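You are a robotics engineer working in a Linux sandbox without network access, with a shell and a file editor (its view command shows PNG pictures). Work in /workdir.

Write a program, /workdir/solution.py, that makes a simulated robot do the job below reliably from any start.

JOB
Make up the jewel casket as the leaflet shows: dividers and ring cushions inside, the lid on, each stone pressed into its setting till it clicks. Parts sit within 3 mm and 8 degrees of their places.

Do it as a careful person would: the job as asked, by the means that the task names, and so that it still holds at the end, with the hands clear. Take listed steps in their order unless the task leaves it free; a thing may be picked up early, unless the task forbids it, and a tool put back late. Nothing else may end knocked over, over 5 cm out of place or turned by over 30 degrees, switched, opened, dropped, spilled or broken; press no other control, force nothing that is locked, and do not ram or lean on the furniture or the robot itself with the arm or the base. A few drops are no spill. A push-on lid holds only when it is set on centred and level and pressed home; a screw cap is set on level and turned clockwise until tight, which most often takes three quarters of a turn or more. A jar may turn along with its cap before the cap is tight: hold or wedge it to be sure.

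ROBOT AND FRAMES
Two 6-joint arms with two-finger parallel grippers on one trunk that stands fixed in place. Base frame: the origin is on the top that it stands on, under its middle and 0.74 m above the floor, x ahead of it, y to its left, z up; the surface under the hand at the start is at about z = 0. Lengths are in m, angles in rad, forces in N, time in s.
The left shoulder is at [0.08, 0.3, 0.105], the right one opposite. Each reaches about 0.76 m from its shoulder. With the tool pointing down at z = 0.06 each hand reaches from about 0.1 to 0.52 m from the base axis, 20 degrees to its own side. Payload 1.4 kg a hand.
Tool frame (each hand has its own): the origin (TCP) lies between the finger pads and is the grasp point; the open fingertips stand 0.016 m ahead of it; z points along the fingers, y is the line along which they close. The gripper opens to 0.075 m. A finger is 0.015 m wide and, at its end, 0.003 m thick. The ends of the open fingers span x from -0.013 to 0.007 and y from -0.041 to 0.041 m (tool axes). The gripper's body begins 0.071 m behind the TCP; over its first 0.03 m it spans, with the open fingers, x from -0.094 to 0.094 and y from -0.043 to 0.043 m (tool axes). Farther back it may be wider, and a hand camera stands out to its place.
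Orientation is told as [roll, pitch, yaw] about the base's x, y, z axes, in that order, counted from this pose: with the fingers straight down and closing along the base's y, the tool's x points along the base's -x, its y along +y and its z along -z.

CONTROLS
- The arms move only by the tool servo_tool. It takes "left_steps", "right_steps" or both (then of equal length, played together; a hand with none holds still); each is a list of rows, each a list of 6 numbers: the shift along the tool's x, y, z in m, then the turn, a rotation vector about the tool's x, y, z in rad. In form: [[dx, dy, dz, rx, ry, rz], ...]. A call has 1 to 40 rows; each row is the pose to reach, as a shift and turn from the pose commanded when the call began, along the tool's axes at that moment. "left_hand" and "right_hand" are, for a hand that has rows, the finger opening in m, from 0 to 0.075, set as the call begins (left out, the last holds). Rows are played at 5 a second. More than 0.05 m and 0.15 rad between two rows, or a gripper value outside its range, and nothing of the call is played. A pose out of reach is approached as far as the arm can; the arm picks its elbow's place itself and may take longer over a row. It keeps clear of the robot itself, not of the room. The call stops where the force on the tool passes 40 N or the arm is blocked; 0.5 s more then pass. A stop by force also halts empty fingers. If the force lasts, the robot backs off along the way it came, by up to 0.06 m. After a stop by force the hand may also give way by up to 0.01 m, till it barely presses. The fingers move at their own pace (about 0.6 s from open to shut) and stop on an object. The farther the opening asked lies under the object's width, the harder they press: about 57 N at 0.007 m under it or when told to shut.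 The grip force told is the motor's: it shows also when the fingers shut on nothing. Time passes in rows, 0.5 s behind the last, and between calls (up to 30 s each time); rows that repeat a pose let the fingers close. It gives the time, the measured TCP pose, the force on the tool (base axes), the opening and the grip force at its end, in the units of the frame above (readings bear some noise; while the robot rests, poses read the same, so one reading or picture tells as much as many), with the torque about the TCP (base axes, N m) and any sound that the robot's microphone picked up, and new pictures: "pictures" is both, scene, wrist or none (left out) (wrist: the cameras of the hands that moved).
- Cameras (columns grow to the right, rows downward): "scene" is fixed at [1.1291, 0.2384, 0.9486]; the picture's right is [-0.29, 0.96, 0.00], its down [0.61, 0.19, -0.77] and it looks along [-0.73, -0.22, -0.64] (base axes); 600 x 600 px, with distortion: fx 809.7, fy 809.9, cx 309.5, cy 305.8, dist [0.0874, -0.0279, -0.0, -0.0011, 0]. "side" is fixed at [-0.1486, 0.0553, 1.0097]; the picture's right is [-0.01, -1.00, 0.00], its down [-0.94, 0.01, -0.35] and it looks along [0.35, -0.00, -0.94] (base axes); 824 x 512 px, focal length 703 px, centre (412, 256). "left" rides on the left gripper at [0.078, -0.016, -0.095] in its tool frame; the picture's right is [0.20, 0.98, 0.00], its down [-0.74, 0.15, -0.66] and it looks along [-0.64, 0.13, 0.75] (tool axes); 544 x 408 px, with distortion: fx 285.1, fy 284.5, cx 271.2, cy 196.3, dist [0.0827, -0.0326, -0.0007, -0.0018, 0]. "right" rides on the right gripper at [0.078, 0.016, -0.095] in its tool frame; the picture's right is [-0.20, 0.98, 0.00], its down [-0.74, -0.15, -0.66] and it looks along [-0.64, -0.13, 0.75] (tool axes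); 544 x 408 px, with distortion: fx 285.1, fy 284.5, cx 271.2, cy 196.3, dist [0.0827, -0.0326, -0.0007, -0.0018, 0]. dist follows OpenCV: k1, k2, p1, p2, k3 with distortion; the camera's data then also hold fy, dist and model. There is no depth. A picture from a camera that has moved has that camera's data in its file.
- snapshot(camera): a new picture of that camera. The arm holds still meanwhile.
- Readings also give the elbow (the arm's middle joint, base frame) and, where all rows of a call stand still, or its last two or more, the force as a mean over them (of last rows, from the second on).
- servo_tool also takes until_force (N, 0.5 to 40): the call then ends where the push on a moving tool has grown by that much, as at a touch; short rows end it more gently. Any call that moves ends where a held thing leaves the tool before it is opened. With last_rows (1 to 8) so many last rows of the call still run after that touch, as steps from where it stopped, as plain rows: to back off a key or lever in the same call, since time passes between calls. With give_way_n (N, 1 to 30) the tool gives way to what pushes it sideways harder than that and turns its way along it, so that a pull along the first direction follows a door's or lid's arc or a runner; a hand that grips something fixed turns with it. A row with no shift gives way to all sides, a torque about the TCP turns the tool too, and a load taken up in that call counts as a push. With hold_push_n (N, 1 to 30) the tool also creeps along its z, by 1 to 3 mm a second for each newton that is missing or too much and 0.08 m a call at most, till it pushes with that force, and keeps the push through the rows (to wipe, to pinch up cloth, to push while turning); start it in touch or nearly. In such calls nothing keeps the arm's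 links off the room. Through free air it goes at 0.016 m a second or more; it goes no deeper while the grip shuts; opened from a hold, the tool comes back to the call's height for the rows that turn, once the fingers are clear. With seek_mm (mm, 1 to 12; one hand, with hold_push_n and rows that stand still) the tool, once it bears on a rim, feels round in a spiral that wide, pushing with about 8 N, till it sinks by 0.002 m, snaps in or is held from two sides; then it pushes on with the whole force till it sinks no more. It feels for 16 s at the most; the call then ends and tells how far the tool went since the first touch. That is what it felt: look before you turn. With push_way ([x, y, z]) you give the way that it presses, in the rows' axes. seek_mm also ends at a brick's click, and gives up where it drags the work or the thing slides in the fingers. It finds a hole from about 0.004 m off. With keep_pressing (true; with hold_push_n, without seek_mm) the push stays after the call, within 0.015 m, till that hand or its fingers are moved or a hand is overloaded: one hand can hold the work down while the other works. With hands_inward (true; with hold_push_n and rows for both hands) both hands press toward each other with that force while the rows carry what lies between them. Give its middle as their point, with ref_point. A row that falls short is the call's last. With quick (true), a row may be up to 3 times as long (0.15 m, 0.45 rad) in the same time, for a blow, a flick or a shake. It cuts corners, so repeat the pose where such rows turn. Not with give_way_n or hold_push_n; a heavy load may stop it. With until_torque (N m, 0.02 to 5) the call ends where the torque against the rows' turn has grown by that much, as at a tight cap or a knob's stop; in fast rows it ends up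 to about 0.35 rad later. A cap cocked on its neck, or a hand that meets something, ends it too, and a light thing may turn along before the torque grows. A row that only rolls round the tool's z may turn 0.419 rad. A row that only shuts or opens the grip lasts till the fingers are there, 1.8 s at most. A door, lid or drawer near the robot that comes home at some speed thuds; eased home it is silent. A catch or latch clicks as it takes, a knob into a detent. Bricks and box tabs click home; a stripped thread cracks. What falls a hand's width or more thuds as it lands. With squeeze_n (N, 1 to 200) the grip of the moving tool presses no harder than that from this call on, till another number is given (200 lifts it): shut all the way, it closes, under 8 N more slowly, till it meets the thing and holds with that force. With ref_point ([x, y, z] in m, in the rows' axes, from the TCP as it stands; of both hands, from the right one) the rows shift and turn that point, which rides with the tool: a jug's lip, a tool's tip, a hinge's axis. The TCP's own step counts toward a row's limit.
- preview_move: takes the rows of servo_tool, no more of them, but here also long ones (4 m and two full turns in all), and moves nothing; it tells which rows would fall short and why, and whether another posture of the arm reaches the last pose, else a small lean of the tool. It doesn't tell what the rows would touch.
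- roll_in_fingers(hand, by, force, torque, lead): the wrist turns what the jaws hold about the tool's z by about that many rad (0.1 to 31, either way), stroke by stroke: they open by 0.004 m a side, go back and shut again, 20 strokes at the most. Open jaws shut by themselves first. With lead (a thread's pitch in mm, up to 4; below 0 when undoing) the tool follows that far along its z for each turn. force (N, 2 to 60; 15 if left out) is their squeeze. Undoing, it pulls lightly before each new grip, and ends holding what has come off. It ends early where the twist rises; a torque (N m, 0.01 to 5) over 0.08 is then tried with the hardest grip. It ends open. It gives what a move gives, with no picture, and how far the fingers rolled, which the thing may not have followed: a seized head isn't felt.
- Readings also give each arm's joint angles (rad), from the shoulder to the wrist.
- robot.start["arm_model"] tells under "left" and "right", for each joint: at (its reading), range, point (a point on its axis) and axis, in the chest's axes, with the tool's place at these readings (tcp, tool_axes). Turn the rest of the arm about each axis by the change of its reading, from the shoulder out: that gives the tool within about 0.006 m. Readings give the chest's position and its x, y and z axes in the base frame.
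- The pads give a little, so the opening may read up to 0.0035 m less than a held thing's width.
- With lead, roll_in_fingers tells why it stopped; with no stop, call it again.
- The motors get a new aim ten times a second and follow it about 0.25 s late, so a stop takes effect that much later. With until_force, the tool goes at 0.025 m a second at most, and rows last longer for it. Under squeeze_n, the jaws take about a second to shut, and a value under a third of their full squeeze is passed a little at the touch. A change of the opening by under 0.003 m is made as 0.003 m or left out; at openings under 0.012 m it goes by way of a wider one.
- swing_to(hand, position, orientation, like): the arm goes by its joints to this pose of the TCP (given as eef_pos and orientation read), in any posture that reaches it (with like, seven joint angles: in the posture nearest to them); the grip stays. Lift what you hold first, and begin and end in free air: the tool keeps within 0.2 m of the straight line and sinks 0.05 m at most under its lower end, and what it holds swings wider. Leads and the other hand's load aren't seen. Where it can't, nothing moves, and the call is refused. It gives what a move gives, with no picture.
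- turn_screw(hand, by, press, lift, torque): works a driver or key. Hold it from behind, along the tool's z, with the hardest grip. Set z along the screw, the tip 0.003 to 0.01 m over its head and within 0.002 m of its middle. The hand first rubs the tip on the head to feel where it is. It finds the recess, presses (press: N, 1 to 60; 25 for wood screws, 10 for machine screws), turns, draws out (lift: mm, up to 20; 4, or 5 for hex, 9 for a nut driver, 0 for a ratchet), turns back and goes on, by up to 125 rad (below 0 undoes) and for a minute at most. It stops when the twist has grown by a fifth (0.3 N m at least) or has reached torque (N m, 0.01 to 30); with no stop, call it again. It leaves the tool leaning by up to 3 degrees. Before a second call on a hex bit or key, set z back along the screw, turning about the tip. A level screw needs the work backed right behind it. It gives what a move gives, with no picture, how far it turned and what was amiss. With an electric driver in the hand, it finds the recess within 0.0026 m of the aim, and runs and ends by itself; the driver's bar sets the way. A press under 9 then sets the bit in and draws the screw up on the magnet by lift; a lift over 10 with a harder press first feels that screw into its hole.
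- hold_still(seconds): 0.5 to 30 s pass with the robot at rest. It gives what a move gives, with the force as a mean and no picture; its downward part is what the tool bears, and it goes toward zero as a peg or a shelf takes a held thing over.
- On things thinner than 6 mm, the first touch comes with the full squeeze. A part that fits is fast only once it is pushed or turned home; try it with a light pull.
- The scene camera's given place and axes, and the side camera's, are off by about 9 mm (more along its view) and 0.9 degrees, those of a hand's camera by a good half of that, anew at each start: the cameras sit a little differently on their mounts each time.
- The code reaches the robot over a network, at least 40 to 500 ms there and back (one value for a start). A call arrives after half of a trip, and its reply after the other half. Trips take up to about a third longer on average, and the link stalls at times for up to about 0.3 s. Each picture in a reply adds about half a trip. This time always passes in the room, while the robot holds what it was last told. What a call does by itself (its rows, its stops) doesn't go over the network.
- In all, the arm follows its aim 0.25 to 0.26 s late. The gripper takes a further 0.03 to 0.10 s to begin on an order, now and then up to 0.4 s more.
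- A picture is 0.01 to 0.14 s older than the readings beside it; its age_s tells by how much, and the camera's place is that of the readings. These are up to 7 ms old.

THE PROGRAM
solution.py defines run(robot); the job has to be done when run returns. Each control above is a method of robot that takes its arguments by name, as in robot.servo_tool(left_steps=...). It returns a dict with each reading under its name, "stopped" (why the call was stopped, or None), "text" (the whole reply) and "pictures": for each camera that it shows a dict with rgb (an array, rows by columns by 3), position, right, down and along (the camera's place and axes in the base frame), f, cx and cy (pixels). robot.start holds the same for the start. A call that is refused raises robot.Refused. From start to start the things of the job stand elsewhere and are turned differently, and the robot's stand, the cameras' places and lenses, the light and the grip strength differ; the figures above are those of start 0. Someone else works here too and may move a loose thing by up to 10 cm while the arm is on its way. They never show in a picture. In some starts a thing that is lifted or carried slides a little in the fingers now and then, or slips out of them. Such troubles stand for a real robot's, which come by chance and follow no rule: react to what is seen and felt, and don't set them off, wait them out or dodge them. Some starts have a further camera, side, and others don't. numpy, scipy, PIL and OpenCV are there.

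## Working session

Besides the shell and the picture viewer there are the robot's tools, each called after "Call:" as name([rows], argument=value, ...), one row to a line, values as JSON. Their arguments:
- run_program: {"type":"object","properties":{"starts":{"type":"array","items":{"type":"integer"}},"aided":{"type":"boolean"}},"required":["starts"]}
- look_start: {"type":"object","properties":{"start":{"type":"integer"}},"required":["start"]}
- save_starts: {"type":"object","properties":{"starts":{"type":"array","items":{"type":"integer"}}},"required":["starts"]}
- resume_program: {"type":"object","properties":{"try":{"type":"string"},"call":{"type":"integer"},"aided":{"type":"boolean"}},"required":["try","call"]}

Start 0 reads:
time_s: 0.0
left_eef_pos: [0.3963, 0.2967, 0.1205]
left_orientation: [-0.005, 0.026, 0.0]
left_ft_force: [0.3, 0.3, -0.1]
left_moment: [-0.03, 0.03, -0.02]
left_finger_gap: 0.075
left_gripper_force: 0.0
left_joint angles: [0.007, 0.45, 0.0, 1.295, 1.422, 1.566, 0.007]
left_elbow: [0.1949, 0.299, 0.3431]
right_eef_pos: [0.3977, -0.2969, 0.1246]
right_orientation: [0.003, 0.028, 0.0]
right_ft_force: [0.7, -0.4, 0.7]
right_moment: [0.02, -0.01, -0.01]
right_finger_gap: 0.075
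right_gripper_force: 0.0
right_joint angles: [0.007, 0.461, 0.0, 1.264, 1.447, 1.567, 0.005]
right_elbow: [0.1971, -0.299, 0.3421]
chest position: [0.0001, -0.0001, 0.1049]
chest axes: [[1.0, 0.0, 0.0], [0.0, 1.0, 0.0], [0.0, 0.0, 1.0]]
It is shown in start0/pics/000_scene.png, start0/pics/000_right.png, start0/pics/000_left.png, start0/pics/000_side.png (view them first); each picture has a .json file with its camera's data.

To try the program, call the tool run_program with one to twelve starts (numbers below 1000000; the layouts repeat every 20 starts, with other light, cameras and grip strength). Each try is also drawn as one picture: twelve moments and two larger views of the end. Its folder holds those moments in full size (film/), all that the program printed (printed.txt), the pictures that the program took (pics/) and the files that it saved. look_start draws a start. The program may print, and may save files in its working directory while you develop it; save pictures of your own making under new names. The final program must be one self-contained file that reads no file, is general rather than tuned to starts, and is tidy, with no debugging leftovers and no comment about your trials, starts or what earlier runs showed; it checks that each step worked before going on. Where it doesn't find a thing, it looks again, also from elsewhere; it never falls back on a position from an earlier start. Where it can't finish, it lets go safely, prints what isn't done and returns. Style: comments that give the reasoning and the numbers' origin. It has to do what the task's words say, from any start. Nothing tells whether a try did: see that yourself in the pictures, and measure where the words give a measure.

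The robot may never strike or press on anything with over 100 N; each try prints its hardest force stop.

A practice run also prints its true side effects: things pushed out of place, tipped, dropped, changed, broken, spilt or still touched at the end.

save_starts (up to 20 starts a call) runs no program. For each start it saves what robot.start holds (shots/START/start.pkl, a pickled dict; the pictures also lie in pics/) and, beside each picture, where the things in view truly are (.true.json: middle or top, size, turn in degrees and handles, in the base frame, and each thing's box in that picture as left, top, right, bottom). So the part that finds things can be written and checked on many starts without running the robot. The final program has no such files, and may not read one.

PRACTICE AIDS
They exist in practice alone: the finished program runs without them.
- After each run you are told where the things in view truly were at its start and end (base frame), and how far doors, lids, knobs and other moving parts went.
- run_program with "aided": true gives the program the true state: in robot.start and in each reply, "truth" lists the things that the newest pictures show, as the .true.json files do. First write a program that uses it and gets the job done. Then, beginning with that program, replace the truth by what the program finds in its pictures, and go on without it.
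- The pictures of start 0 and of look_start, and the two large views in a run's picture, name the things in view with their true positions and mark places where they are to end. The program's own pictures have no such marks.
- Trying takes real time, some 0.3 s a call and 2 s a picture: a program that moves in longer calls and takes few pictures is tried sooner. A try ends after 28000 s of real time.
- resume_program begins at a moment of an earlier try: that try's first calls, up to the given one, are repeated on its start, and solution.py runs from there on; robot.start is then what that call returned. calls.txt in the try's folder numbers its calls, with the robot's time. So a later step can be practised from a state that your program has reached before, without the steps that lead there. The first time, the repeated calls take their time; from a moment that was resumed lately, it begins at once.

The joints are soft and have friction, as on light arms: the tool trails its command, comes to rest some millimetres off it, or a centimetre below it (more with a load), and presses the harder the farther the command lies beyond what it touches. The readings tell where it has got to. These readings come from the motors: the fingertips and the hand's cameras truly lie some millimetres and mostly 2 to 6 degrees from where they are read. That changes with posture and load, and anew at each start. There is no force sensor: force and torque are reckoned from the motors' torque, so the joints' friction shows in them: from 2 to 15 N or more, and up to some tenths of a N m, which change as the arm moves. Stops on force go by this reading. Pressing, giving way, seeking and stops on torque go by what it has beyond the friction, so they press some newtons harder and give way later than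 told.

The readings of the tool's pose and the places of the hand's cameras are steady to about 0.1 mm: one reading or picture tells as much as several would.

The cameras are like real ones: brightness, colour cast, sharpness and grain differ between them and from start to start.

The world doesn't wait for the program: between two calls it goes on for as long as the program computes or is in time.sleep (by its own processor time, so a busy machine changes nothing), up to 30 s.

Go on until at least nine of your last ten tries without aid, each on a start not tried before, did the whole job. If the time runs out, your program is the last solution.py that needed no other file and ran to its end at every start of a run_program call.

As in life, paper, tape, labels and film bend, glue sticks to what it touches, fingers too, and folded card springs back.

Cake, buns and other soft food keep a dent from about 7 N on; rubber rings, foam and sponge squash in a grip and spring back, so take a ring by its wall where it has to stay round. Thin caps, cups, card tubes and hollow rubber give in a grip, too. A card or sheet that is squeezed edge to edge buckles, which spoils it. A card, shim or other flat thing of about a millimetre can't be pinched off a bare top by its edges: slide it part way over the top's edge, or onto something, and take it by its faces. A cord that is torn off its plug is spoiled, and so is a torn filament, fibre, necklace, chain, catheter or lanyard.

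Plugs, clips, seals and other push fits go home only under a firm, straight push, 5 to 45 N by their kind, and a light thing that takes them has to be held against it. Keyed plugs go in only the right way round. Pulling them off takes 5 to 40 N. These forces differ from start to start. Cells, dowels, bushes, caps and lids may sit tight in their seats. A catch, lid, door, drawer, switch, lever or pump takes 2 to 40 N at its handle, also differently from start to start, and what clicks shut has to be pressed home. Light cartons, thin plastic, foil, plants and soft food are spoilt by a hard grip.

```bash
cd /workdir; ls -laR . | head -50; cat start0/pics/*.json; nproc; free -g; python3 -c "import cv2, scipy, numpy; print(cv2.__version__, scipy.__version__, numpy.__version__)"; pip list 2>/dev/null
```

```text
.:
total 16
drwxr-xr-x  4 agent agent 4096 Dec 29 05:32 .
drwxr-xr-x 22 root  root  4096 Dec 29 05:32 ..
drwxr-xr-x  2 agent agent 4096 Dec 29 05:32 pics
drwxr-xr-x  3 agent agent 4096 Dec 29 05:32 start0

./pics:
total 8
drwxr-xr-x 2 agent agent 4096 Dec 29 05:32 .
drwxr-xr-x 4 agent agent 4096 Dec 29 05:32 ..

./start0:
total 12
drwxr-xr-x 3 agent agent 4096 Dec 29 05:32 .
drwxr-xr-x 4 agent agent 4096 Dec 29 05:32 ..
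drwxr-xr-x 2 agent agent 4096 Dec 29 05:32 pics

./start0/pics:
total 1596
drwxr-xr-x 2 agent agent   4096 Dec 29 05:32 .
drwxr-xr-x 3 agent agent   4096 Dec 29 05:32 ..
-rw-r--r-- 1 agent agent    274 Jan  1  1970 000_left.json
-rw-r--r-- 1 agent agent 249239 Jan  1  1970 000_left.png
-rw-r--r-- 1 agent agent    280 Jan  1  1970 000_right.json
-rw-r--r-- 1 agent agent 287160 Jan  1  1970 000_right.png
-rw-r--r-- 1 agent agent    273 Jan  1  1970 000_scene.json
-rw-r--r-- 1 agent agent 431310 Jan  1  1970 000_scene.png
-rw-r--r-- 1 agent agent    195 Jan  1  1970 000_side.json
-rw-r--r-- 1 agent agent 631209 Jan  1  1970 000_side.png
{"position": [0.321, 0.2816, 0.217], "right": [-0.2021, 0.9794, 0.0014], "down": [0.7553, 0.155, 0.6369], "along": [0.6235, 0.1299, -0.771], "f": 285.1, "cx": 271.2, "cy": 196.3, "fy": 284.5, "dist": [0.0827, -0.0326, -0.0007, -0.0018, 0], "model": "radial", "age_s": 0.077}{"position": [0.323, -0.2815, 0.2222], "right": [0.2029, 0.9792, -0.0014], "down": [0.7566, -0.1559, 0.6349], "along": [0.6215, -0.1298, -0.7725], "f": 285.1, "cx": 271.2, "cy": 196.3, "fy": 284.5, "dist": [0.0827, -0.0326, -0.0007, -0.0018, 0], "model": "radial", "age_s": 0.075}{"position": [1.1291, 0.2384, 0.9486], "right": [-0.292, 0.9564, 0.0], "down": [0.6124, 0.187, -0.7681], "along": [-0.7346, -0.2243, -0.6404], "f": 809.7, "cx": 309.5, "cy": 305.8, "fy": 809.9, "dist": [0.0874, -0.0279, -0.0, -0.0011, 0], "model": "radial", "age_s": 0.089}{"position": [-0.1486, 0.0553, 1.0097], "right": [-0.008, -1.0, 0.0], "down": [-0.936, 0.0075, -0.3519], "along": [0.3519, -0.0028, -0.9361], "f": 703.4, "cx": 412.0, "cy": 256.0, "age_s": 0.095}2
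               total        used        free      shared  buff/cache   available
Mem:               3           0           3           0           0           3
Swap:              0           0           0
4.12.0 1.16.1 2.3.5
```

View /workdir/start0/pics/000_scene.png

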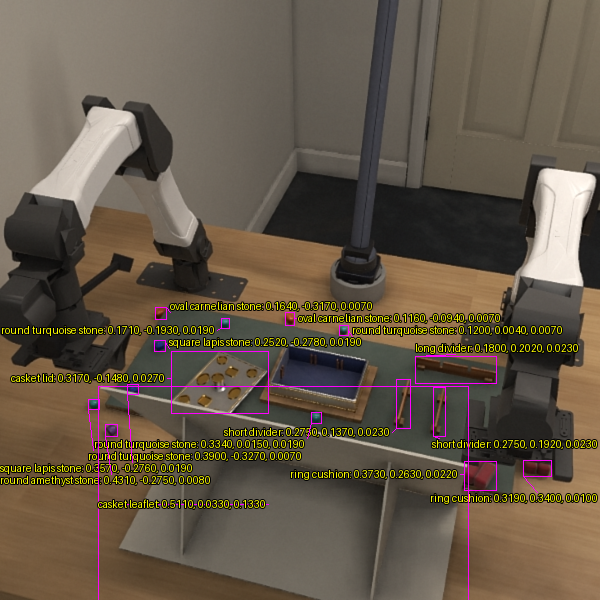

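View /workdir/start0/pics/000_side.png

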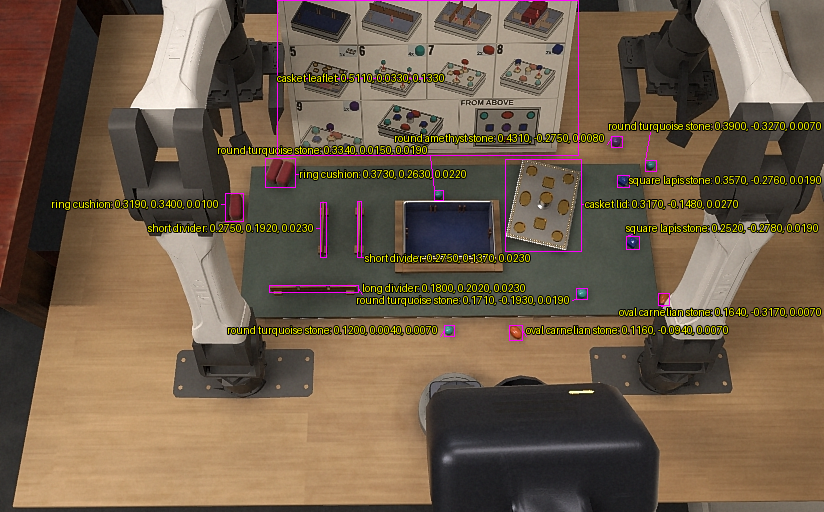

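View /workdir/start0/pics/000_left.png

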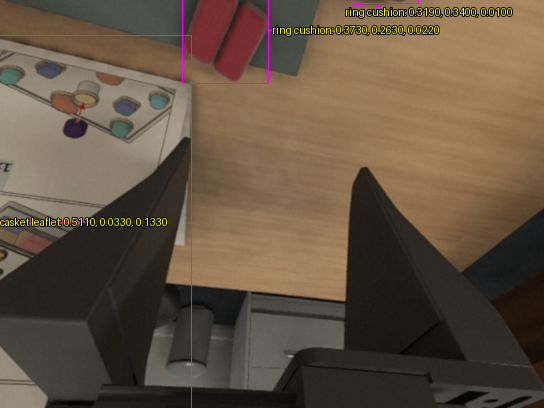

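View /workdir/start0/pics/000_right.png

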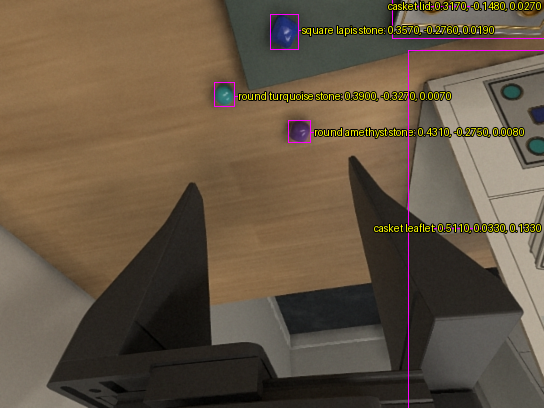

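Call:
save_starts(starts=[0,1,2,3,4,5,6,7,8,9,10,11,12,13,14,15,16,17,18,19])

```text
shots/0: start.pkl, pics/000_scene.true.json, pics/000_right.true.json, pics/000_left.true.json, pics/000_side.true.json
shots/1: start.pkl, pics/000_scene.true.json, pics/000_right.true.json, pics/000_left.true.json, pics/000_side.true.json
shots/2: start.pkl, pics/000_scene.true.json, pics/000_right.true.json, pics/000_left.true.json, pics/000_side.true.json
shots/3: start.pkl, pics/000_scene.true.json, pics/000_right.true.json, pics/000_left.true.json, pics/000_side.true.json
shots/4: start.pkl, pics/000_scene.true.json, pics/000_right.true.json, pics/000_left.true.json, pics/000_side.true.json
shots/5: start.pkl, pics/000_scene.true.json, pics/000_right.true.json, pics/000_left.true.json, pics/000_side.true.json
shots/6: start.pkl, pics/000_scene.true.json, pics/000_right.true.json, pics/000_left.true.json, pics/000_side.true.json
shots/7: start.pkl, pics/000_scene.true.json, pics/000_right.true.json, pics/000_left.true.json, pics/000_side.true.json
shots/8: start.pkl, pics/000_scene.true.json, pics/000_right.true.json, pics/000_left.true.json, pics/000_side.true.json
shots/9: start.pkl, pics/000_scene.true.json, pics/000_right.true.json, pics/000_left.true.json, pics/000_side.true.json
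shots/10: start.pkl, pics/000_scene.true.json, pics/000_right.true.json, pics/000_left.true.json, pics/000_side.true.json
shots/11: start.pkl, pics/000_scene.true.json, pics/000_right.true.json, pics/000_left.true.json, pics/000_side.true.json
shots/12: start.pkl, pics/000_scene.true.json, pics/000_right.true.json, pics/000_left.true.json, pics/000_side.true.json
shots/13: start.pkl, pics/000_scene.true.json, pics/000_right.true.json, pics/000_left.true.json, pics/000_side.true.json
shots/14: start.pkl, pics/000_scene.true.json, pics/000_right.true.json, pics/000_left.true.json, pics/000_side.true.json
shots/15: start.pkl, pics/000_scene.true.json, pics/000_right.true.json, pics/000_left.true.json, pics/000_side.true.json
shots/16: start.pkl, pics/000_scene.true.json, pics/000_right.true.json, pics/000_left.true.json, pics/000_side.true.json
shots/17: start.pkl, pics/000_scene.true.json, pics/000_right.true.json, pics/000_left.true.json, pics/000_side.true.json
shots/18: start.pkl, pics/000_scene.true.json, pics/000_right.true.json, pics/000_left.true.json, pics/000_side.true.json
shots/19: start.pkl, pics/000_scene.true.json, pics/000_right.true.json, pics/000_left.true.json, pics/000_side.true.json
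```

```bash
cd /workdir; ls shots/*/pics | head -40; cat shots/0/pics/000_side.true.json; echo; python3 -c "
import pickle
s=pickle.load(open('shots/0/start.pkl','rb'))
for k,v in s.items():
    if k=='pictures':
        for c,p in v.items():
            print(c,{a:(b if a!='rgb' else b.shape) for a,b in p.items()})
    else: print(k,v)
"
```

```text
shots/0/pics:
000_left.json
000_left.png
000_left.true.json
000_right.json
000_right.png
000_right.true.json
000_scene.json
000_scene.png
000_scene.true.json
000_side.json
000_side.png
000_side.true.json

shots/1/pics:
000_left.json
000_left.png
000_left.true.json
000_right.json
000_right.png
000_right.true.json
000_scene.json
000_scene.png
000_scene.true.json
000_side.json
000_side.png
000_side.true.json

shots/10/pics:
000_left.json
000_left.png
000_left.true.json
000_right.json
000_right.png
000_right.true.json
000_scene.json
000_scene.png
000_scene.true.json
000_side.json
000_side.png
{"time_s": 0.0, "things": [{"name": "long divider", "centre": [0.18, 0.202, 0.023], "size": [0.127, 0.003, 0.022], "yaw": -90.0, "tilt": 0, "foot_top_z": [0.012, 0.034], "box": [269, 285, 358, 292]}, {"name": "short divider", "centre": [0.275, 0.137, 0.023], "size": [0.083, 0.003, 0.022], "yaw": 0.0, "tilt": 0, "foot_top_z": [0.012, 0.034], "box": [357, 201, 361, 257]}, {"name": "short divider", "centre": [0.275, 0.192, 0.023], "size": [0.083, 0.003, 0.022], "yaw": 0.0, "tilt": 0, "foot_top_z": [0.012, 0.034], "box": [320, 202, 326, 257]}, {"name": "ring cushion", "centre": [0.319, 0.34, 0.01], "size": [0.04, 0.036, 0.02], "yaw": 5.0, "tilt": 0, "foot_top_z": [0.0, 0.02], "box": [225, 193, 243, 221]}, {"name": "ring cushion", "centre": [0.373, 0.263, 0.022], "size": [0.04, 0.036, 0.02], "yaw": 162.0, "tilt": 0, "foot_top_z": [0.012, 0.032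], "box": [265, 158, 295, 187]}, {"name": "casket lid", "centre": [0.317, -0.148, 0.027], "size": [0.138, 0.094, 0.03], "yaw": 165.0, "tilt": 0, "foot_top_z": [0.012, 0.043], "box": [505, 159, 581, 251]}, {"name": "round turquoise stone", "centre": [0.171, -0.193, 0.019], "size": [0.014, 0.014, 0.014], "yaw": -165.0, "tilt": 0, "foot_top_z": [0.012, 0.026], "box": [576, 288, 587, 299]}, {"name": "round turquoise stone", "centre": [0.12, 0.004, 0.007], "size": [0.014, 0.014, 0.014], "yaw": -2.0, "tilt": 0, "foot_top_z": [0.0, 0.014], "box": [444, 325, 454, 336]}, {"name": "round turquoise stone", "centre": [0.334, 0.015, 0.019], "size": [0.014, 0.014, 0.014], "yaw": -134.0, "tilt": 0, "foot_top_z": [0.012, 0.026], "box": [434, 190, 443, 200]}, {"name": "round turquoise stone", "centre": [0.39, -0.327, 0.007], "size": [0.014, 0.014, 0.014], "yaw": 124.0, "tilt": 0, "foot_top_z": [0.0, 0.014], "box": [645, 160, 656, 171]}, {"name": "oval carnelian stone", "centre": [0.116, -0.094, 0.007], "size": [0.022, 0.014, 0.014], "yaw": 39.0, "tilt": 0, "foot_top_z": [0.0, 0.014], "box": [509, 325, 522, 340]}, {"name": "oval carnelian stone", "centre": [0.164, -0.317, 0.007], "size": [0.022, 0.014, 0.014], "yaw": 158.0, "tilt": 0, "foot_top_z": [0.0, 0.014], "box": [658, 293, 669, 305]}, {"name": "square lapis stone", "centre": [0.252, -0.278, 0.019], "size": [0.014, 0.014, 0.014], "yaw": -131.0, "tilt": 0, "foot_top_z": [0.012, 0.026], "box": [626, 236, 639, 249]}, {"name": "square lapis stone", "centre": [0.357, -0.276, 0.019], "size": [0.014, 0.014, 0.014], "yaw": -128.0, "tilt": 0, "foot_top_z": [0.012, 0.026], "box": [617, 175, 629, 187]}, {"name": "round amethyst stone", "centre": [0.431, -0.275, 0.008], "size": [0.016, 0.016, 0.014], "yaw": -115.0, "tilt": 90, "foot_top_z": [-0.003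, 0.019], "box": [611, 136, 622, 147]}, {"name": "casket leaflet", "centre": [0.511, 0.033, 0.133], "size": [0.42, 0.193, 0.265], "yaw": -90.0, "tilt": 0, "foot_top_z": [0.0, 0.265], "box": [277, 0, 578, 155]}]}
stopped None
text time_s: 0.0
left_eef_pos: [0.3963, 0.2967, 0.1205]
left_orientation: [-0.005, 0.026, 0.0]
left_ft_force: [0.3, 0.3, -0.1]
left_moment: [-0.03, 0.03, -0.02]
left_finger_gap: 0.075
left_gripper_force: 0.0
left_joint angles: [0.007, 0.45, 0.0, 1.295, 1.422, 1.566, 0.007]
left_elbow: [0.1949, 0.299, 0.3431]
right_eef_pos: [0.3977, -0.2969, 0.1246]
right_orientation: [0.003, 0.028, 0.0]
right_ft_force: [0.7, -0.4, 0.7]
right_moment: [0.02, -0.01, -0.01]
right_finger_gap: 0.075
right_gripper_force: 0.0
right_joint angles: [0.007, 0.461, 0.0, 1.264, 1.447, 1.567, 0.005]
right_elbow: [0.1971, -0.299, 0.3421]
chest position: [0.0001, -0.0001, 0.1049]
chest axes: [[1.0, 0.0, 0.0], [0.0, 1.0, 0.0], [0.0, 0.0, 1.0]]
time_s 0.0
left_eef_pos [0.3963, 0.2967, 0.1205]
left_orientation [-0.005, 0.026, 0.0]
left_ft_force [0.3, 0.3, -0.1]
left_moment [-0.03, 0.03, -0.02]
left_finger_gap 0.075
left_gripper_force 0.0
left_joint angles [0.007, 0.45, 0.0, 1.295, 1.422, 1.566, 0.007]
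left_elbow [0.1949, 0.299, 0.3431]
right_eef_pos [0.3977, -0.2969, 0.1246]
right_orientation [0.003, 0.028, 0.0]
right_ft_force [0.7, -0.4, 0.7]
right_moment [0.02, -0.01, -0.01]
right_finger_gap 0.075
right_gripper_force 0.0
right_joint angles [0.007, 0.461, 0.0, 1.264, 1.447, 1.567, 0.005]
right_elbow [0.1971, -0.299, 0.3421]
chest position [0.0001, -0.0001, 0.1049]
chest axes [[1.0, 0.0, 0.0], [0.0, 1.0, 0.0], [0.0, 0.0, 1.0]]
scene {'position': array([1.1291, 0.2384, 0.9486]), 'right': array([-0.292 ,  0.9564,  0.    ]), 'down': array([ 0.6124,  0.187 , -0.7681]), 'along': array([-0.7346, -0.2243, -0.6404]), 'f': 809.7, 'cx': 309.5, 'cy': 305.8, 'fy': 809.9, 'dist': array([ 0.0874, -0.0279, -0.    , -0.0011,  0.    ]), 'model': 'radial', 'age_s': 0.089, 'rgb': (600, 600, 3)}
right {'position': array([ 0.323 , -0.2815,  0.2222]), 'right': array([ 0.2029,  0.9792, -0.0014]), 'down': array([ 0.7566, -0.1559,  0.6349]), 'along': array([ 0.6215, -0.1298, -0.7725]), 'f': 285.1, 'cx': 271.2, 'cy': 196.3, 'fy': 284.5, 'dist': array([ 0.0827, -0.0326, -0.0007, -0.0018,  0.    ]), 'model': 'radial', 'age_s': 0.075, 'rgb': (408, 544, 3)}
left {'position': array([0.321 , 0.2816, 0.217 ]), 'right': array([-0.2021,  0.9794,  0.0014]), 'down': array([0.7553, 0.155 , 0.6369]), 'along': array([ 0.6235,  0.1299, -0.771 ]), 'f': 285.1, 'cx': 271.2, 'cy': 196.3, 'fy': 284.5, 'dist': array([ 0.0827, -0.0326, -0.0007, -0.0018,  0.    ]), 'model': 'radial', 'age_s': 0.077, 'rgb': (408, 544, 3)}
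side {'position': array([-0.1486,  0.0553,  1.0097]), 'right': array([-0.008, -1.   ,  0.   ]), 'down': array([-0.936 ,  0.0075, -0.3519]), 'along': array([ 0.3519, -0.0028, -0.9361]), 'f': 703.4, 'cx': 412.0, 'cy': 256.0, 'age_s': 0.095, 'rgb': (512, 824, 3)}
arm_model {'left': {'at': [0.00663, 0.44995, 0.00017, 1.29486, 1.42279, 1.56608, 0.00628], 'range': [[-2.58309, 3.01942], [-1.53589, 2.05949], [0.0, 0.0], [0.03491, 3.05433], [-1.53589, 1.53589], [0.03491, 3.10669], [-2.05949, 2.05949]], 'point': [[0.06, 0.3, -0.0409], [0.08, 0.2998, 0.0], [0.08, 0.2998, 0.0], [0.1948, 0.2991, 0.2378], [0.4465, 0.2974, 0.2544], [0.4841, 0.2972, 0.1794], [0.4437, 0.2973, 0.1452]], 'axis': [[0.0, 0.0, -1.0], [0.0066, 1.0, 0.0], [0.0, 0.0, 0.0], [0.0066, 1.0, 0.0], [0.0066, 1.0, 0.0], [0.9996, -0.0066, -0.0259], [0.026, 0.0046, 0.9997]], 'slides': [False, False, False, False, False, False, False], 'tcp': [0.3963, 0.2967, 0.0154], 'tool_axes': [[-0.9997, 0.0003, 0.026], [0.0002, 1.0, -0.0046], [-0.026, -0.0046, -0.9997]]}, 'right': {'at': [0.00646, 0.46007, 0.0, 1.26344, 1.4467, 1.56678, 0.00576], 'range': [[-2.58309, 3.01942], [-1.53589, 2.05949], [0.0, 0.0], [0.03491, 3.05433], [-1.53589, 1.53589], [0.03491, 3.10669], [-2.05949, 2.05949]], 'point': [[0.06, -0.3, -0.0409], [0.08, -0.2998, 0.0], [0.08, -0.2998, 0.0], [0.1972, -0.2991, 0.2366], [0.4485, -0.2975, 0.2586], [0.4859, -0.2972, 0.1835], [0.4454, -0.2974, 0.1494]], 'axis': [[0.0, 0.0, 1.0], [-0.0065, 1.0, 0.0], [0.0, 0.0, 0.0], [-0.0065, 1.0, 0.0], [-0.0065, 1.0, 0.0], [-0.9996, -0.0065, 0.0286], [-0.0286, 0.0039, -0.9996]], 'slides': [False, False, False, False, False, False, False], 'tcp': [0.3976, -0.2969, 0.0197], 'tool_axes': [[-0.9996, -0.0007, 0.0286], [-0.0006, 1.0, 0.0039], [-0.0286, 0.0039, -0.9996]]}}
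```

```bash
cd /workdir; mkdir -p tmp; cat > tmp/a.py <<'E'
import pickle, json, numpy as np, cv2
for i in range(20):
    s=pickle.load(open(f'shots/{i}/start.pkl','rb'))
    print('==',i,[k for k in s if isinstance(s[k],dict) and 'rgb' in s[k]], s['left_eef_pos'],s['right_eef_pos'], s['chest position'], np.round(s['scene']['position'],2))
    th={}
    for c in ['scene','side','left','right']:
        try: t=json.load(open(f'shots/{i}/pics/000_{c}.true.json'))
        except: continue
        for x in t['things']:
            th[(x['name'],tuple(x['centre']))]=x
    for k,x in sorted(th.items()):
        if i<4: print('  ',x['name'],x['centre'],x['size'],x['yaw'],x['tilt'],x['foot_top_z'], {a:b for a,b in x.items() if a not in('name','centre','size','yaw','tilt','foot_top_z','box')})
    print(len(th))
E
python3 tmp/a.py
```

```text
Traceback (most recent call last):
  File "/workdir/tmp/a.py", line 4, in <module>
    print('==',i,[k for k in s if isinstance(s[k],dict) and 'rgb' in s[k]], s['left_eef_pos'],s['right_eef_pos'], s['chest position'], np.round(s['scene']['position'],2))
                                                                                                                                                ~^^^^^^^^^
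KeyError: 'scene'
```

```bash
cd /workdir; cat > tmp/b.py <<'E'
import pickle, json, numpy as np, cv2
ims=[];sides=[]
for i in range(20):
    s=pickle.load(open(f'shots/{i}/start.pkl','rb'))
    im=s['scene']['rgb'].copy(); cv2.putText(im,str(i),(10,30),0,1,(255,255,0),2); ims.append(im)
    if 'side' in s:
        im=s['side']['rgb'].copy(); cv2.putText(im,str(i),(10,30),0,1,(255,255,0),2); sides.append(im)
print([a.shape for a in ims],[a.shape for a in sides])
for k in range(0,20,6):
    g=[cv2.resize(a,(600,600)) for a in ims[k:k+6]]
    while len(g)<6: g.append(g[0]*0)
    cv2.imwrite(f'tmp/scene{k}.png',np.vstack([np.hstack(g[:3]),np.hstack(g[3:])])[:,:,::-1])
for k in range(0,len(sides),4):
    g=[cv2.resize(a,(824,512)) for a in sides[k:k+4]]
    while len(g)<4: g.append(g[0]*0)
    cv2.imwrite(f'tmp/side{k}.png',np.vstack([np.hstack(g[:2]),np.hstack(g[2:])])[:,:,::-1])
E
python3 tmp/b.py; ls tmp
```

```text
a.py
b.pyTraceback (most recent call last):
  File "/workdir/tmp/b.py", line 5, in <module>
    im=s['scene']['rgb'].copy(); cv2.putText(im,str(i),(10,30),0,1,(255,255,0),2); ims.append(im)
       ~^^^^^^^^^
KeyError: 'scene'
```

```bash
cd /workdir; sed -i "s/s=pickle.load(open(f'shots\/{i}\/start.pkl','rb'))/s=pickle.load(open(f'shots\/{i}\/start.pkl','rb')); s.update(s['pictures'])/" tmp/a.py tmp/b.py; python3 tmp/a.py; python3 tmp/b.py
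```

```text
== 0 ['scene', 'right', 'left', 'side'] [0.3963, 0.2967, 0.1205] [0.3977, -0.2969, 0.1246] [0.0001, -0.0001, 0.1049] [1.13 0.24 0.95]
   casket leaflet [0.511, 0.033, 0.133] [0.42, 0.193, 0.265] -90.0 0 [0.0, 0.265] {}
   casket lid [0.317, -0.148, 0.027] [0.138, 0.094, 0.03] 165.0 0 [0.012, 0.043] {}
   long divider [0.18, 0.202, 0.023] [0.127, 0.003, 0.022] -90.0 0 [0.012, 0.034] {}
   oval carnelian stone [0.116, -0.094, 0.007] [0.022, 0.014, 0.014] 39.0 0 [0.0, 0.014] {}
   oval carnelian stone [0.164, -0.317, 0.007] [0.022, 0.014, 0.014] 158.0 0 [0.0, 0.014] {}
   ring cushion [0.319, 0.34, 0.01] [0.04, 0.036, 0.02] 5.0 0 [0.0, 0.02] {}
   ring cushion [0.373, 0.263, 0.022] [0.04, 0.036, 0.02] 162.0 0 [0.012, 0.032] {}
   round amethyst stone [0.431, -0.275, 0.008] [0.016, 0.016, 0.014] -115.0 90 [-0.003, 0.019] {}
   round turquoise stone [0.12, 0.004, 0.007] [0.014, 0.014, 0.014] -2.0 0 [0.0, 0.014] {}
   round turquoise stone [0.171, -0.193, 0.019] [0.014, 0.014, 0.014] -165.0 0 [0.012, 0.026] {}
   round turquoise stone [0.334, 0.015, 0.019] [0.014, 0.014, 0.014] -134.0 0 [0.012, 0.026] {}
   round turquoise stone [0.39, -0.327, 0.007] [0.014, 0.014, 0.014] 124.0 0 [0.0, 0.014] {}
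   short divider [0.275, 0.137, 0.023] [0.083, 0.003, 0.022] 0.0 0 [0.012, 0.034] {}
   short divider [0.275, 0.192, 0.023] [0.083, 0.003, 0.022] 0.0 0 [0.012, 0.034] {}
   square lapis stone [0.252, -0.278, 0.019] [0.014, 0.014, 0.014] -131.0 0 [0.012, 0.026] {}
   square lapis stone [0.357, -0.276, 0.019] [0.014, 0.014, 0.014] -128.0 0 [0.012, 0.026] {}
16
== 1 ['scene', 'right', 'left', 'side'] [0.3979, 0.2965, 0.1136] [0.3981, -0.2968, 0.1206] [-0.0001, -0.0001, 0.1049] [-0.16  0.43  0.75]
   casket leaflet [0.572, -0.146, 0.133] [0.42, 0.193, 0.265] -93.0 0 [0.0, 0.265] {}
   casket lid [0.377, -0.273, 0.027] [0.138, 0.094, 0.03] -90.0 0 [0.012, 0.043] {}
   long divider [0.23, 0.102, 0.023] [0.127, 0.003, 0.022] -90.0 0 [0.012, 0.034] {}
   oval carnelian stone [0.163, -0.336, 0.007] [0.022, 0.014, 0.014] -80.0 0 [0.0, 0.014] {}
   oval carnelian stone [0.209, -0.396, 0.019] [0.022, 0.014, 0.014] -52.0 0 [0.012, 0.026] {}
   ring cushion [0.248, 0.209, 0.022] [0.04, 0.036, 0.02] 103.0 0 [0.012, 0.032] {}
   ring cushion [0.299, 0.134, 0.022] [0.04, 0.036, 0.02] -121.0 0 [0.012, 0.032] {}
   round amethyst stone [0.299, -0.237, 0.019] [0.016, 0.016, 0.014] 136.0 0 [0.012, 0.026] {}
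   round turquoise stone [0.24, -0.032, 0.019] [0.014, 0.014, 0.014] 163.0 0 [0.012, 0.026] {}
   round turquoise stone [0.246, -0.38, 0.019] [0.014, 0.014, 0.014] -165.0 0 [0.012, 0.026] {}
   round turquoise stone [0.247, -0.084, 0.019] [0.014, 0.014, 0.014] -97.0 0 [0.012, 0.026] {}
   round turquoise stone [0.295, -0.283, 0.019] [0.014, 0.014, 0.014] 122.0 0 [0.012, 0.026] {}
   short divider [0.325, 0.037, 0.023] [0.083, 0.003, 0.022] 0.0 0 [0.012, 0.034] {}
   short divider [0.325, 0.092, 0.023] [0.083, 0.003, 0.022] 0.0 0 [0.012, 0.034] {}
   square lapis stone [0.298, -0.193, 0.019] [0.014, 0.014, 0.014] -177.0 0 [0.012, 0.026] {}
   square lapis stone [0.404, -0.365, 0.019] [0.014, 0.014, 0.014] 179.0 0 [0.012, 0.026] {}
16
== 2 ['scene', 'right', 'left', 'side'] [0.3988, 0.2968, 0.1126] [0.3975, -0.2969, 0.1208] [-0.0001, 0.0002, 0.105] [0.92 0.39 1.12]
   casket body [0.315, 0.002, 0.029] [0.136, 0.092, 0.034] -90.0 0 [0.012, 0.046] {}
   casket lid [0.377, -0.173, 0.027] [0.138, 0.094, 0.03] -90.0 0 [0.012, 0.043] {}
   long divider [0.23, 0.202, 0.023] [0.127, 0.003, 0.022] -90.0 0 [0.012, 0.034] {}
   oval carnelian stone [0.22, -0.049, 0.019] [0.022, 0.014, 0.014] 149.0 0 [0.012, 0.026] {}
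   oval carnelian stone [0.25, -0.335, 0.007] [0.022, 0.014, 0.014] 60.0 0 [0.0, 0.014] {}
   ring cushion [0.266, 0.325, 0.018] [0.04, 0.036, 0.02] 162.0 41 [-0.001, 0.038] {}
   ring cushion [0.45, 0.314, 0.018] [0.04, 0.036, 0.02] 87.0 36 [-0.001, 0.036] {}
   round amethyst stone [0.49, -0.281, 0.007] [0.016, 0.016, 0.014] 177.0 0 [0.0, 0.014] {}
   round turquoise stone [0.146, -0.176, 0.007] [0.014, 0.014, 0.014] -80.0 90 [-0.001, 0.015] {}
   round turquoise stone [0.193, -0.241, 0.019] [0.014, 0.014, 0.014] -16.0 0 [0.012, 0.026] {}
   round turquoise stone [0.342, 0.094, 0.019] [0.014, 0.014, 0.014] 124.0 0 [0.012, 0.026] {}
   round turquoise stone [0.388, -0.069, 0.019] [0.014, 0.014, 0.014] -176.0 0 [0.012, 0.026] {}
   short divider [0.325, 0.137, 0.023] [0.083, 0.003, 0.022] 0.0 0 [0.012, 0.034] {}
   short divider [0.325, 0.192, 0.023] [0.083, 0.003, 0.022] 0.0 0 [0.012, 0.034] {}
   square lapis stone [0.308, -0.147, 0.019] [0.014, 0.014, 0.014] 89.0 0 [0.012, 0.026] {}
   square lapis stone [0.405, -0.283, 0.019] [0.014, 0.014, 0.014] -161.0 0 [0.012, 0.026] {}
16
== 3 ['scene', 'right', 'left', 'side'] [0.3965, 0.2964, 0.1139] [0.3978, -0.297, 0.121] [-0.0002, -0.0, 0.105] [0.34 0.8  0.34]
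   casket body [0.315, -0.048, 0.029] [0.136, 0.092, 0.034] -90.0 0 [0.012, 0.046] {}
   casket lid [0.377, -0.223, 0.027] [0.138, 0.094, 0.03] -90.0 0 [0.012, 0.043] {}
   long divider [0.23, 0.152, 0.023] [0.127, 0.003, 0.022] -90.0 0 [0.012, 0.034] {}
   oval carnelian stone [0.157, -0.253, 0.007] [0.022, 0.014, 0.014] 166.0 0 [0.0, 0.014] {}
   oval carnelian stone [0.314, -0.336, 0.019] [0.022, 0.014, 0.014] 61.0 0 [0.012, 0.026] {}
   ring cushion [0.271, 0.278, 0.016] [0.04, 0.036, 0.02] -174.0 26 [-0.001, 0.033] {}
   ring cushion [0.439, 0.223, 0.022] [0.04, 0.036, 0.02] -42.0 0 [0.012, 0.032] {}
   round amethyst stone [0.413, -0.334, 0.019] [0.016, 0.016, 0.014] -156.0 0 [0.012, 0.026] {}
   round turquoise stone [0.206, -0.039, 0.019] [0.014, 0.014, 0.014] 0.0 0 [0.012, 0.026] {}
   round turquoise stone [0.227, 0.02, 0.019] [0.014, 0.014, 0.014] -95.0 0 [0.012, 0.026] {}
   round turquoise stone [0.234, -0.357, 0.019] [0.014, 0.014, 0.014] -155.0 0 [0.012, 0.026] {}
   round turquoise stone [0.389, 0.008, 0.019] [0.014, 0.014, 0.014] 5.0 0 [0.012, 0.026] {}
   short divider [0.325, 0.087, 0.023] [0.083, 0.003, 0.022] 0.0 0 [0.012, 0.034] {}
   short divider [0.325, 0.142, 0.023] [0.083, 0.003, 0.022] 0.0 0 [0.012, 0.034] {}
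   square lapis stone [0.346, -0.322, 0.019] [0.014, 0.014, 0.014] 99.0 0 [0.012, 0.026] {}
   square lapis stone [0.388, -0.074, 0.019] [0.014, 0.014, 0.014] 119.0 0 [0.012, 0.026] {}
16
== 4 ['scene', 'right', 'left', 'side'] [0.3973, 0.2962, 0.1133] [0.3982, -0.2971, 0.1203] [0.0001, 0.0, 0.1049] [ 0.72 -0.04  0.89]
16
== 5 ['scene', 'right', 'left', 'side'] [0.3987, 0.2967, 0.1141] [0.2338, -0.5011, 0.1201] [0.0003, -0.0001, 0.105] [ 0.87 -0.24  0.82]
16
== 6 ['scene', 'right', 'left', 'side'] [0.3977, 0.2967, 0.1073] [0.3975, -0.2976, 0.1208] [-0.0001, 0.0002, 0.1048] [ 0.89 -0.26  0.61]
16
== 7 ['scene', 'right', 'left', 'side'] [0.3978, 0.2971, 0.1276] [0.1588, -0.5372, 0.1241] [0.0001, 0.0, 0.1051] [ 0.9  -0.67  0.53]
16
== 8 ['scene', 'right', 'left', 'side'] [0.3981, 0.2968, 0.1136] [0.3972, -0.2969, 0.121] [0.0, -0.0, 0.105] [-0.24  0.92  0.8 ]
16
== 9 ['scene', 'right', 'left', 'side'] [0.3986, 0.2965, 0.1178] [0.3964, -0.2969, 0.1234] [0.0, 0.0001, 0.1051] [0.92 0.09 0.65]
16
== 10 ['scene', 'right', 'left', 'side'] [0.398, 0.2964, 0.1121] [0.3979, -0.2965, 0.1188] [-0.0001, 0.0001, 0.1049] [-0.23  0.32  0.83]
16
== 11 ['scene', 'right', 'left', 'side'] [0.398, 0.2968, 0.1138] [0.1869, -0.6283, 0.1201] [-0.0001, 0.0002, 0.105] [-0.21  0.3   0.9 ]
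15
== 12 ['scene', 'right', 'left', 'side'] [0.3971, 0.2967, 0.1132] [0.3986, -0.2966, 0.1199] [0.0001, 0.0001, 0.105] [0.89 0.27 0.64]
16
== 13 ['scene', 'right', 'left', 'side'] [0.3978, 0.2968, 0.1126] [0.398, -0.2969, 0.119] [-0.0001, 0.0, 0.1049] [0.73 0.02 0.89]
16
== 14 ['scene', 'right', 'left', 'side'] [0.3973, 0.297, 0.1143] [0.1678, -0.5381, 0.1207] [0.0001, -0.0002, 0.105] [ 0.85 -0.4   0.75]
16
== 15 ['scene', 'right', 'left', 'side'] [0.3963, 0.2968, 0.1141] [0.3977, -0.2972, 0.1214] [-0.0001, 0.0001, 0.1049] [-0.03  0.06  1.02]
16
== 16 ['scene', 'right', 'left', 'side'] [0.398, 0.2964, 0.1023] [0.3982, -0.2974, 0.1255] [-0.0001, -0.0001, 0.105] [0.54 0.35 0.89]
16
== 17 ['scene', 'right', 'left', 'side'] [0.3973, 0.2964, 0.1159] [0.3959, -0.2966, 0.1231] [-0.0001, -0.0001, 0.1049] [ 0.96 -0.13  0.59]
16
== 18 ['scene', 'right', 'left', 'side'] [0.3969, 0.2965, 0.1198] [0.3984, -0.2968, 0.1262] [0.0001, 0.0, 0.1049] [1.16 0.22 0.95]
16
== 19 ['scene', 'right', 'left', 'side'] [0.3985, 0.2965, 0.1109] [0.3979, -0.297, 0.1202] [0.0001, -0.0, 0.1051] [1.08 0.23 0.98]
16
[(600, 600, 3), (600, 600, 3), (600, 600, 3), (600, 600, 3), (600, 600, 3), (600, 600, 3), (600, 600, 3), (600, 600, 3), (600, 600, 3), (600, 600, 3), (600, 600, 3), (600, 600, 3), (600, 600, 3), (600, 600, 3), (600, 600, 3), (600, 600, 3), (600, 600, 3), (600, 600, 3), (600, 600, 3), (600, 600, 3)] [(512, 824, 3), (512, 824, 3), (512, 824, 3), (512, 824, 3), (512, 824, 3), (512, 824, 3), (512, 824, 3), (512, 824, 3), (512, 824, 3), (512, 824, 3), (512, 824, 3), (512, 824, 3), (512, 824, 3), (512, 824, 3), (512, 824, 3), (512, 824, 3), (512, 824, 3), (512, 824, 3), (512, 824, 3), (512, 824, 3)]
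```

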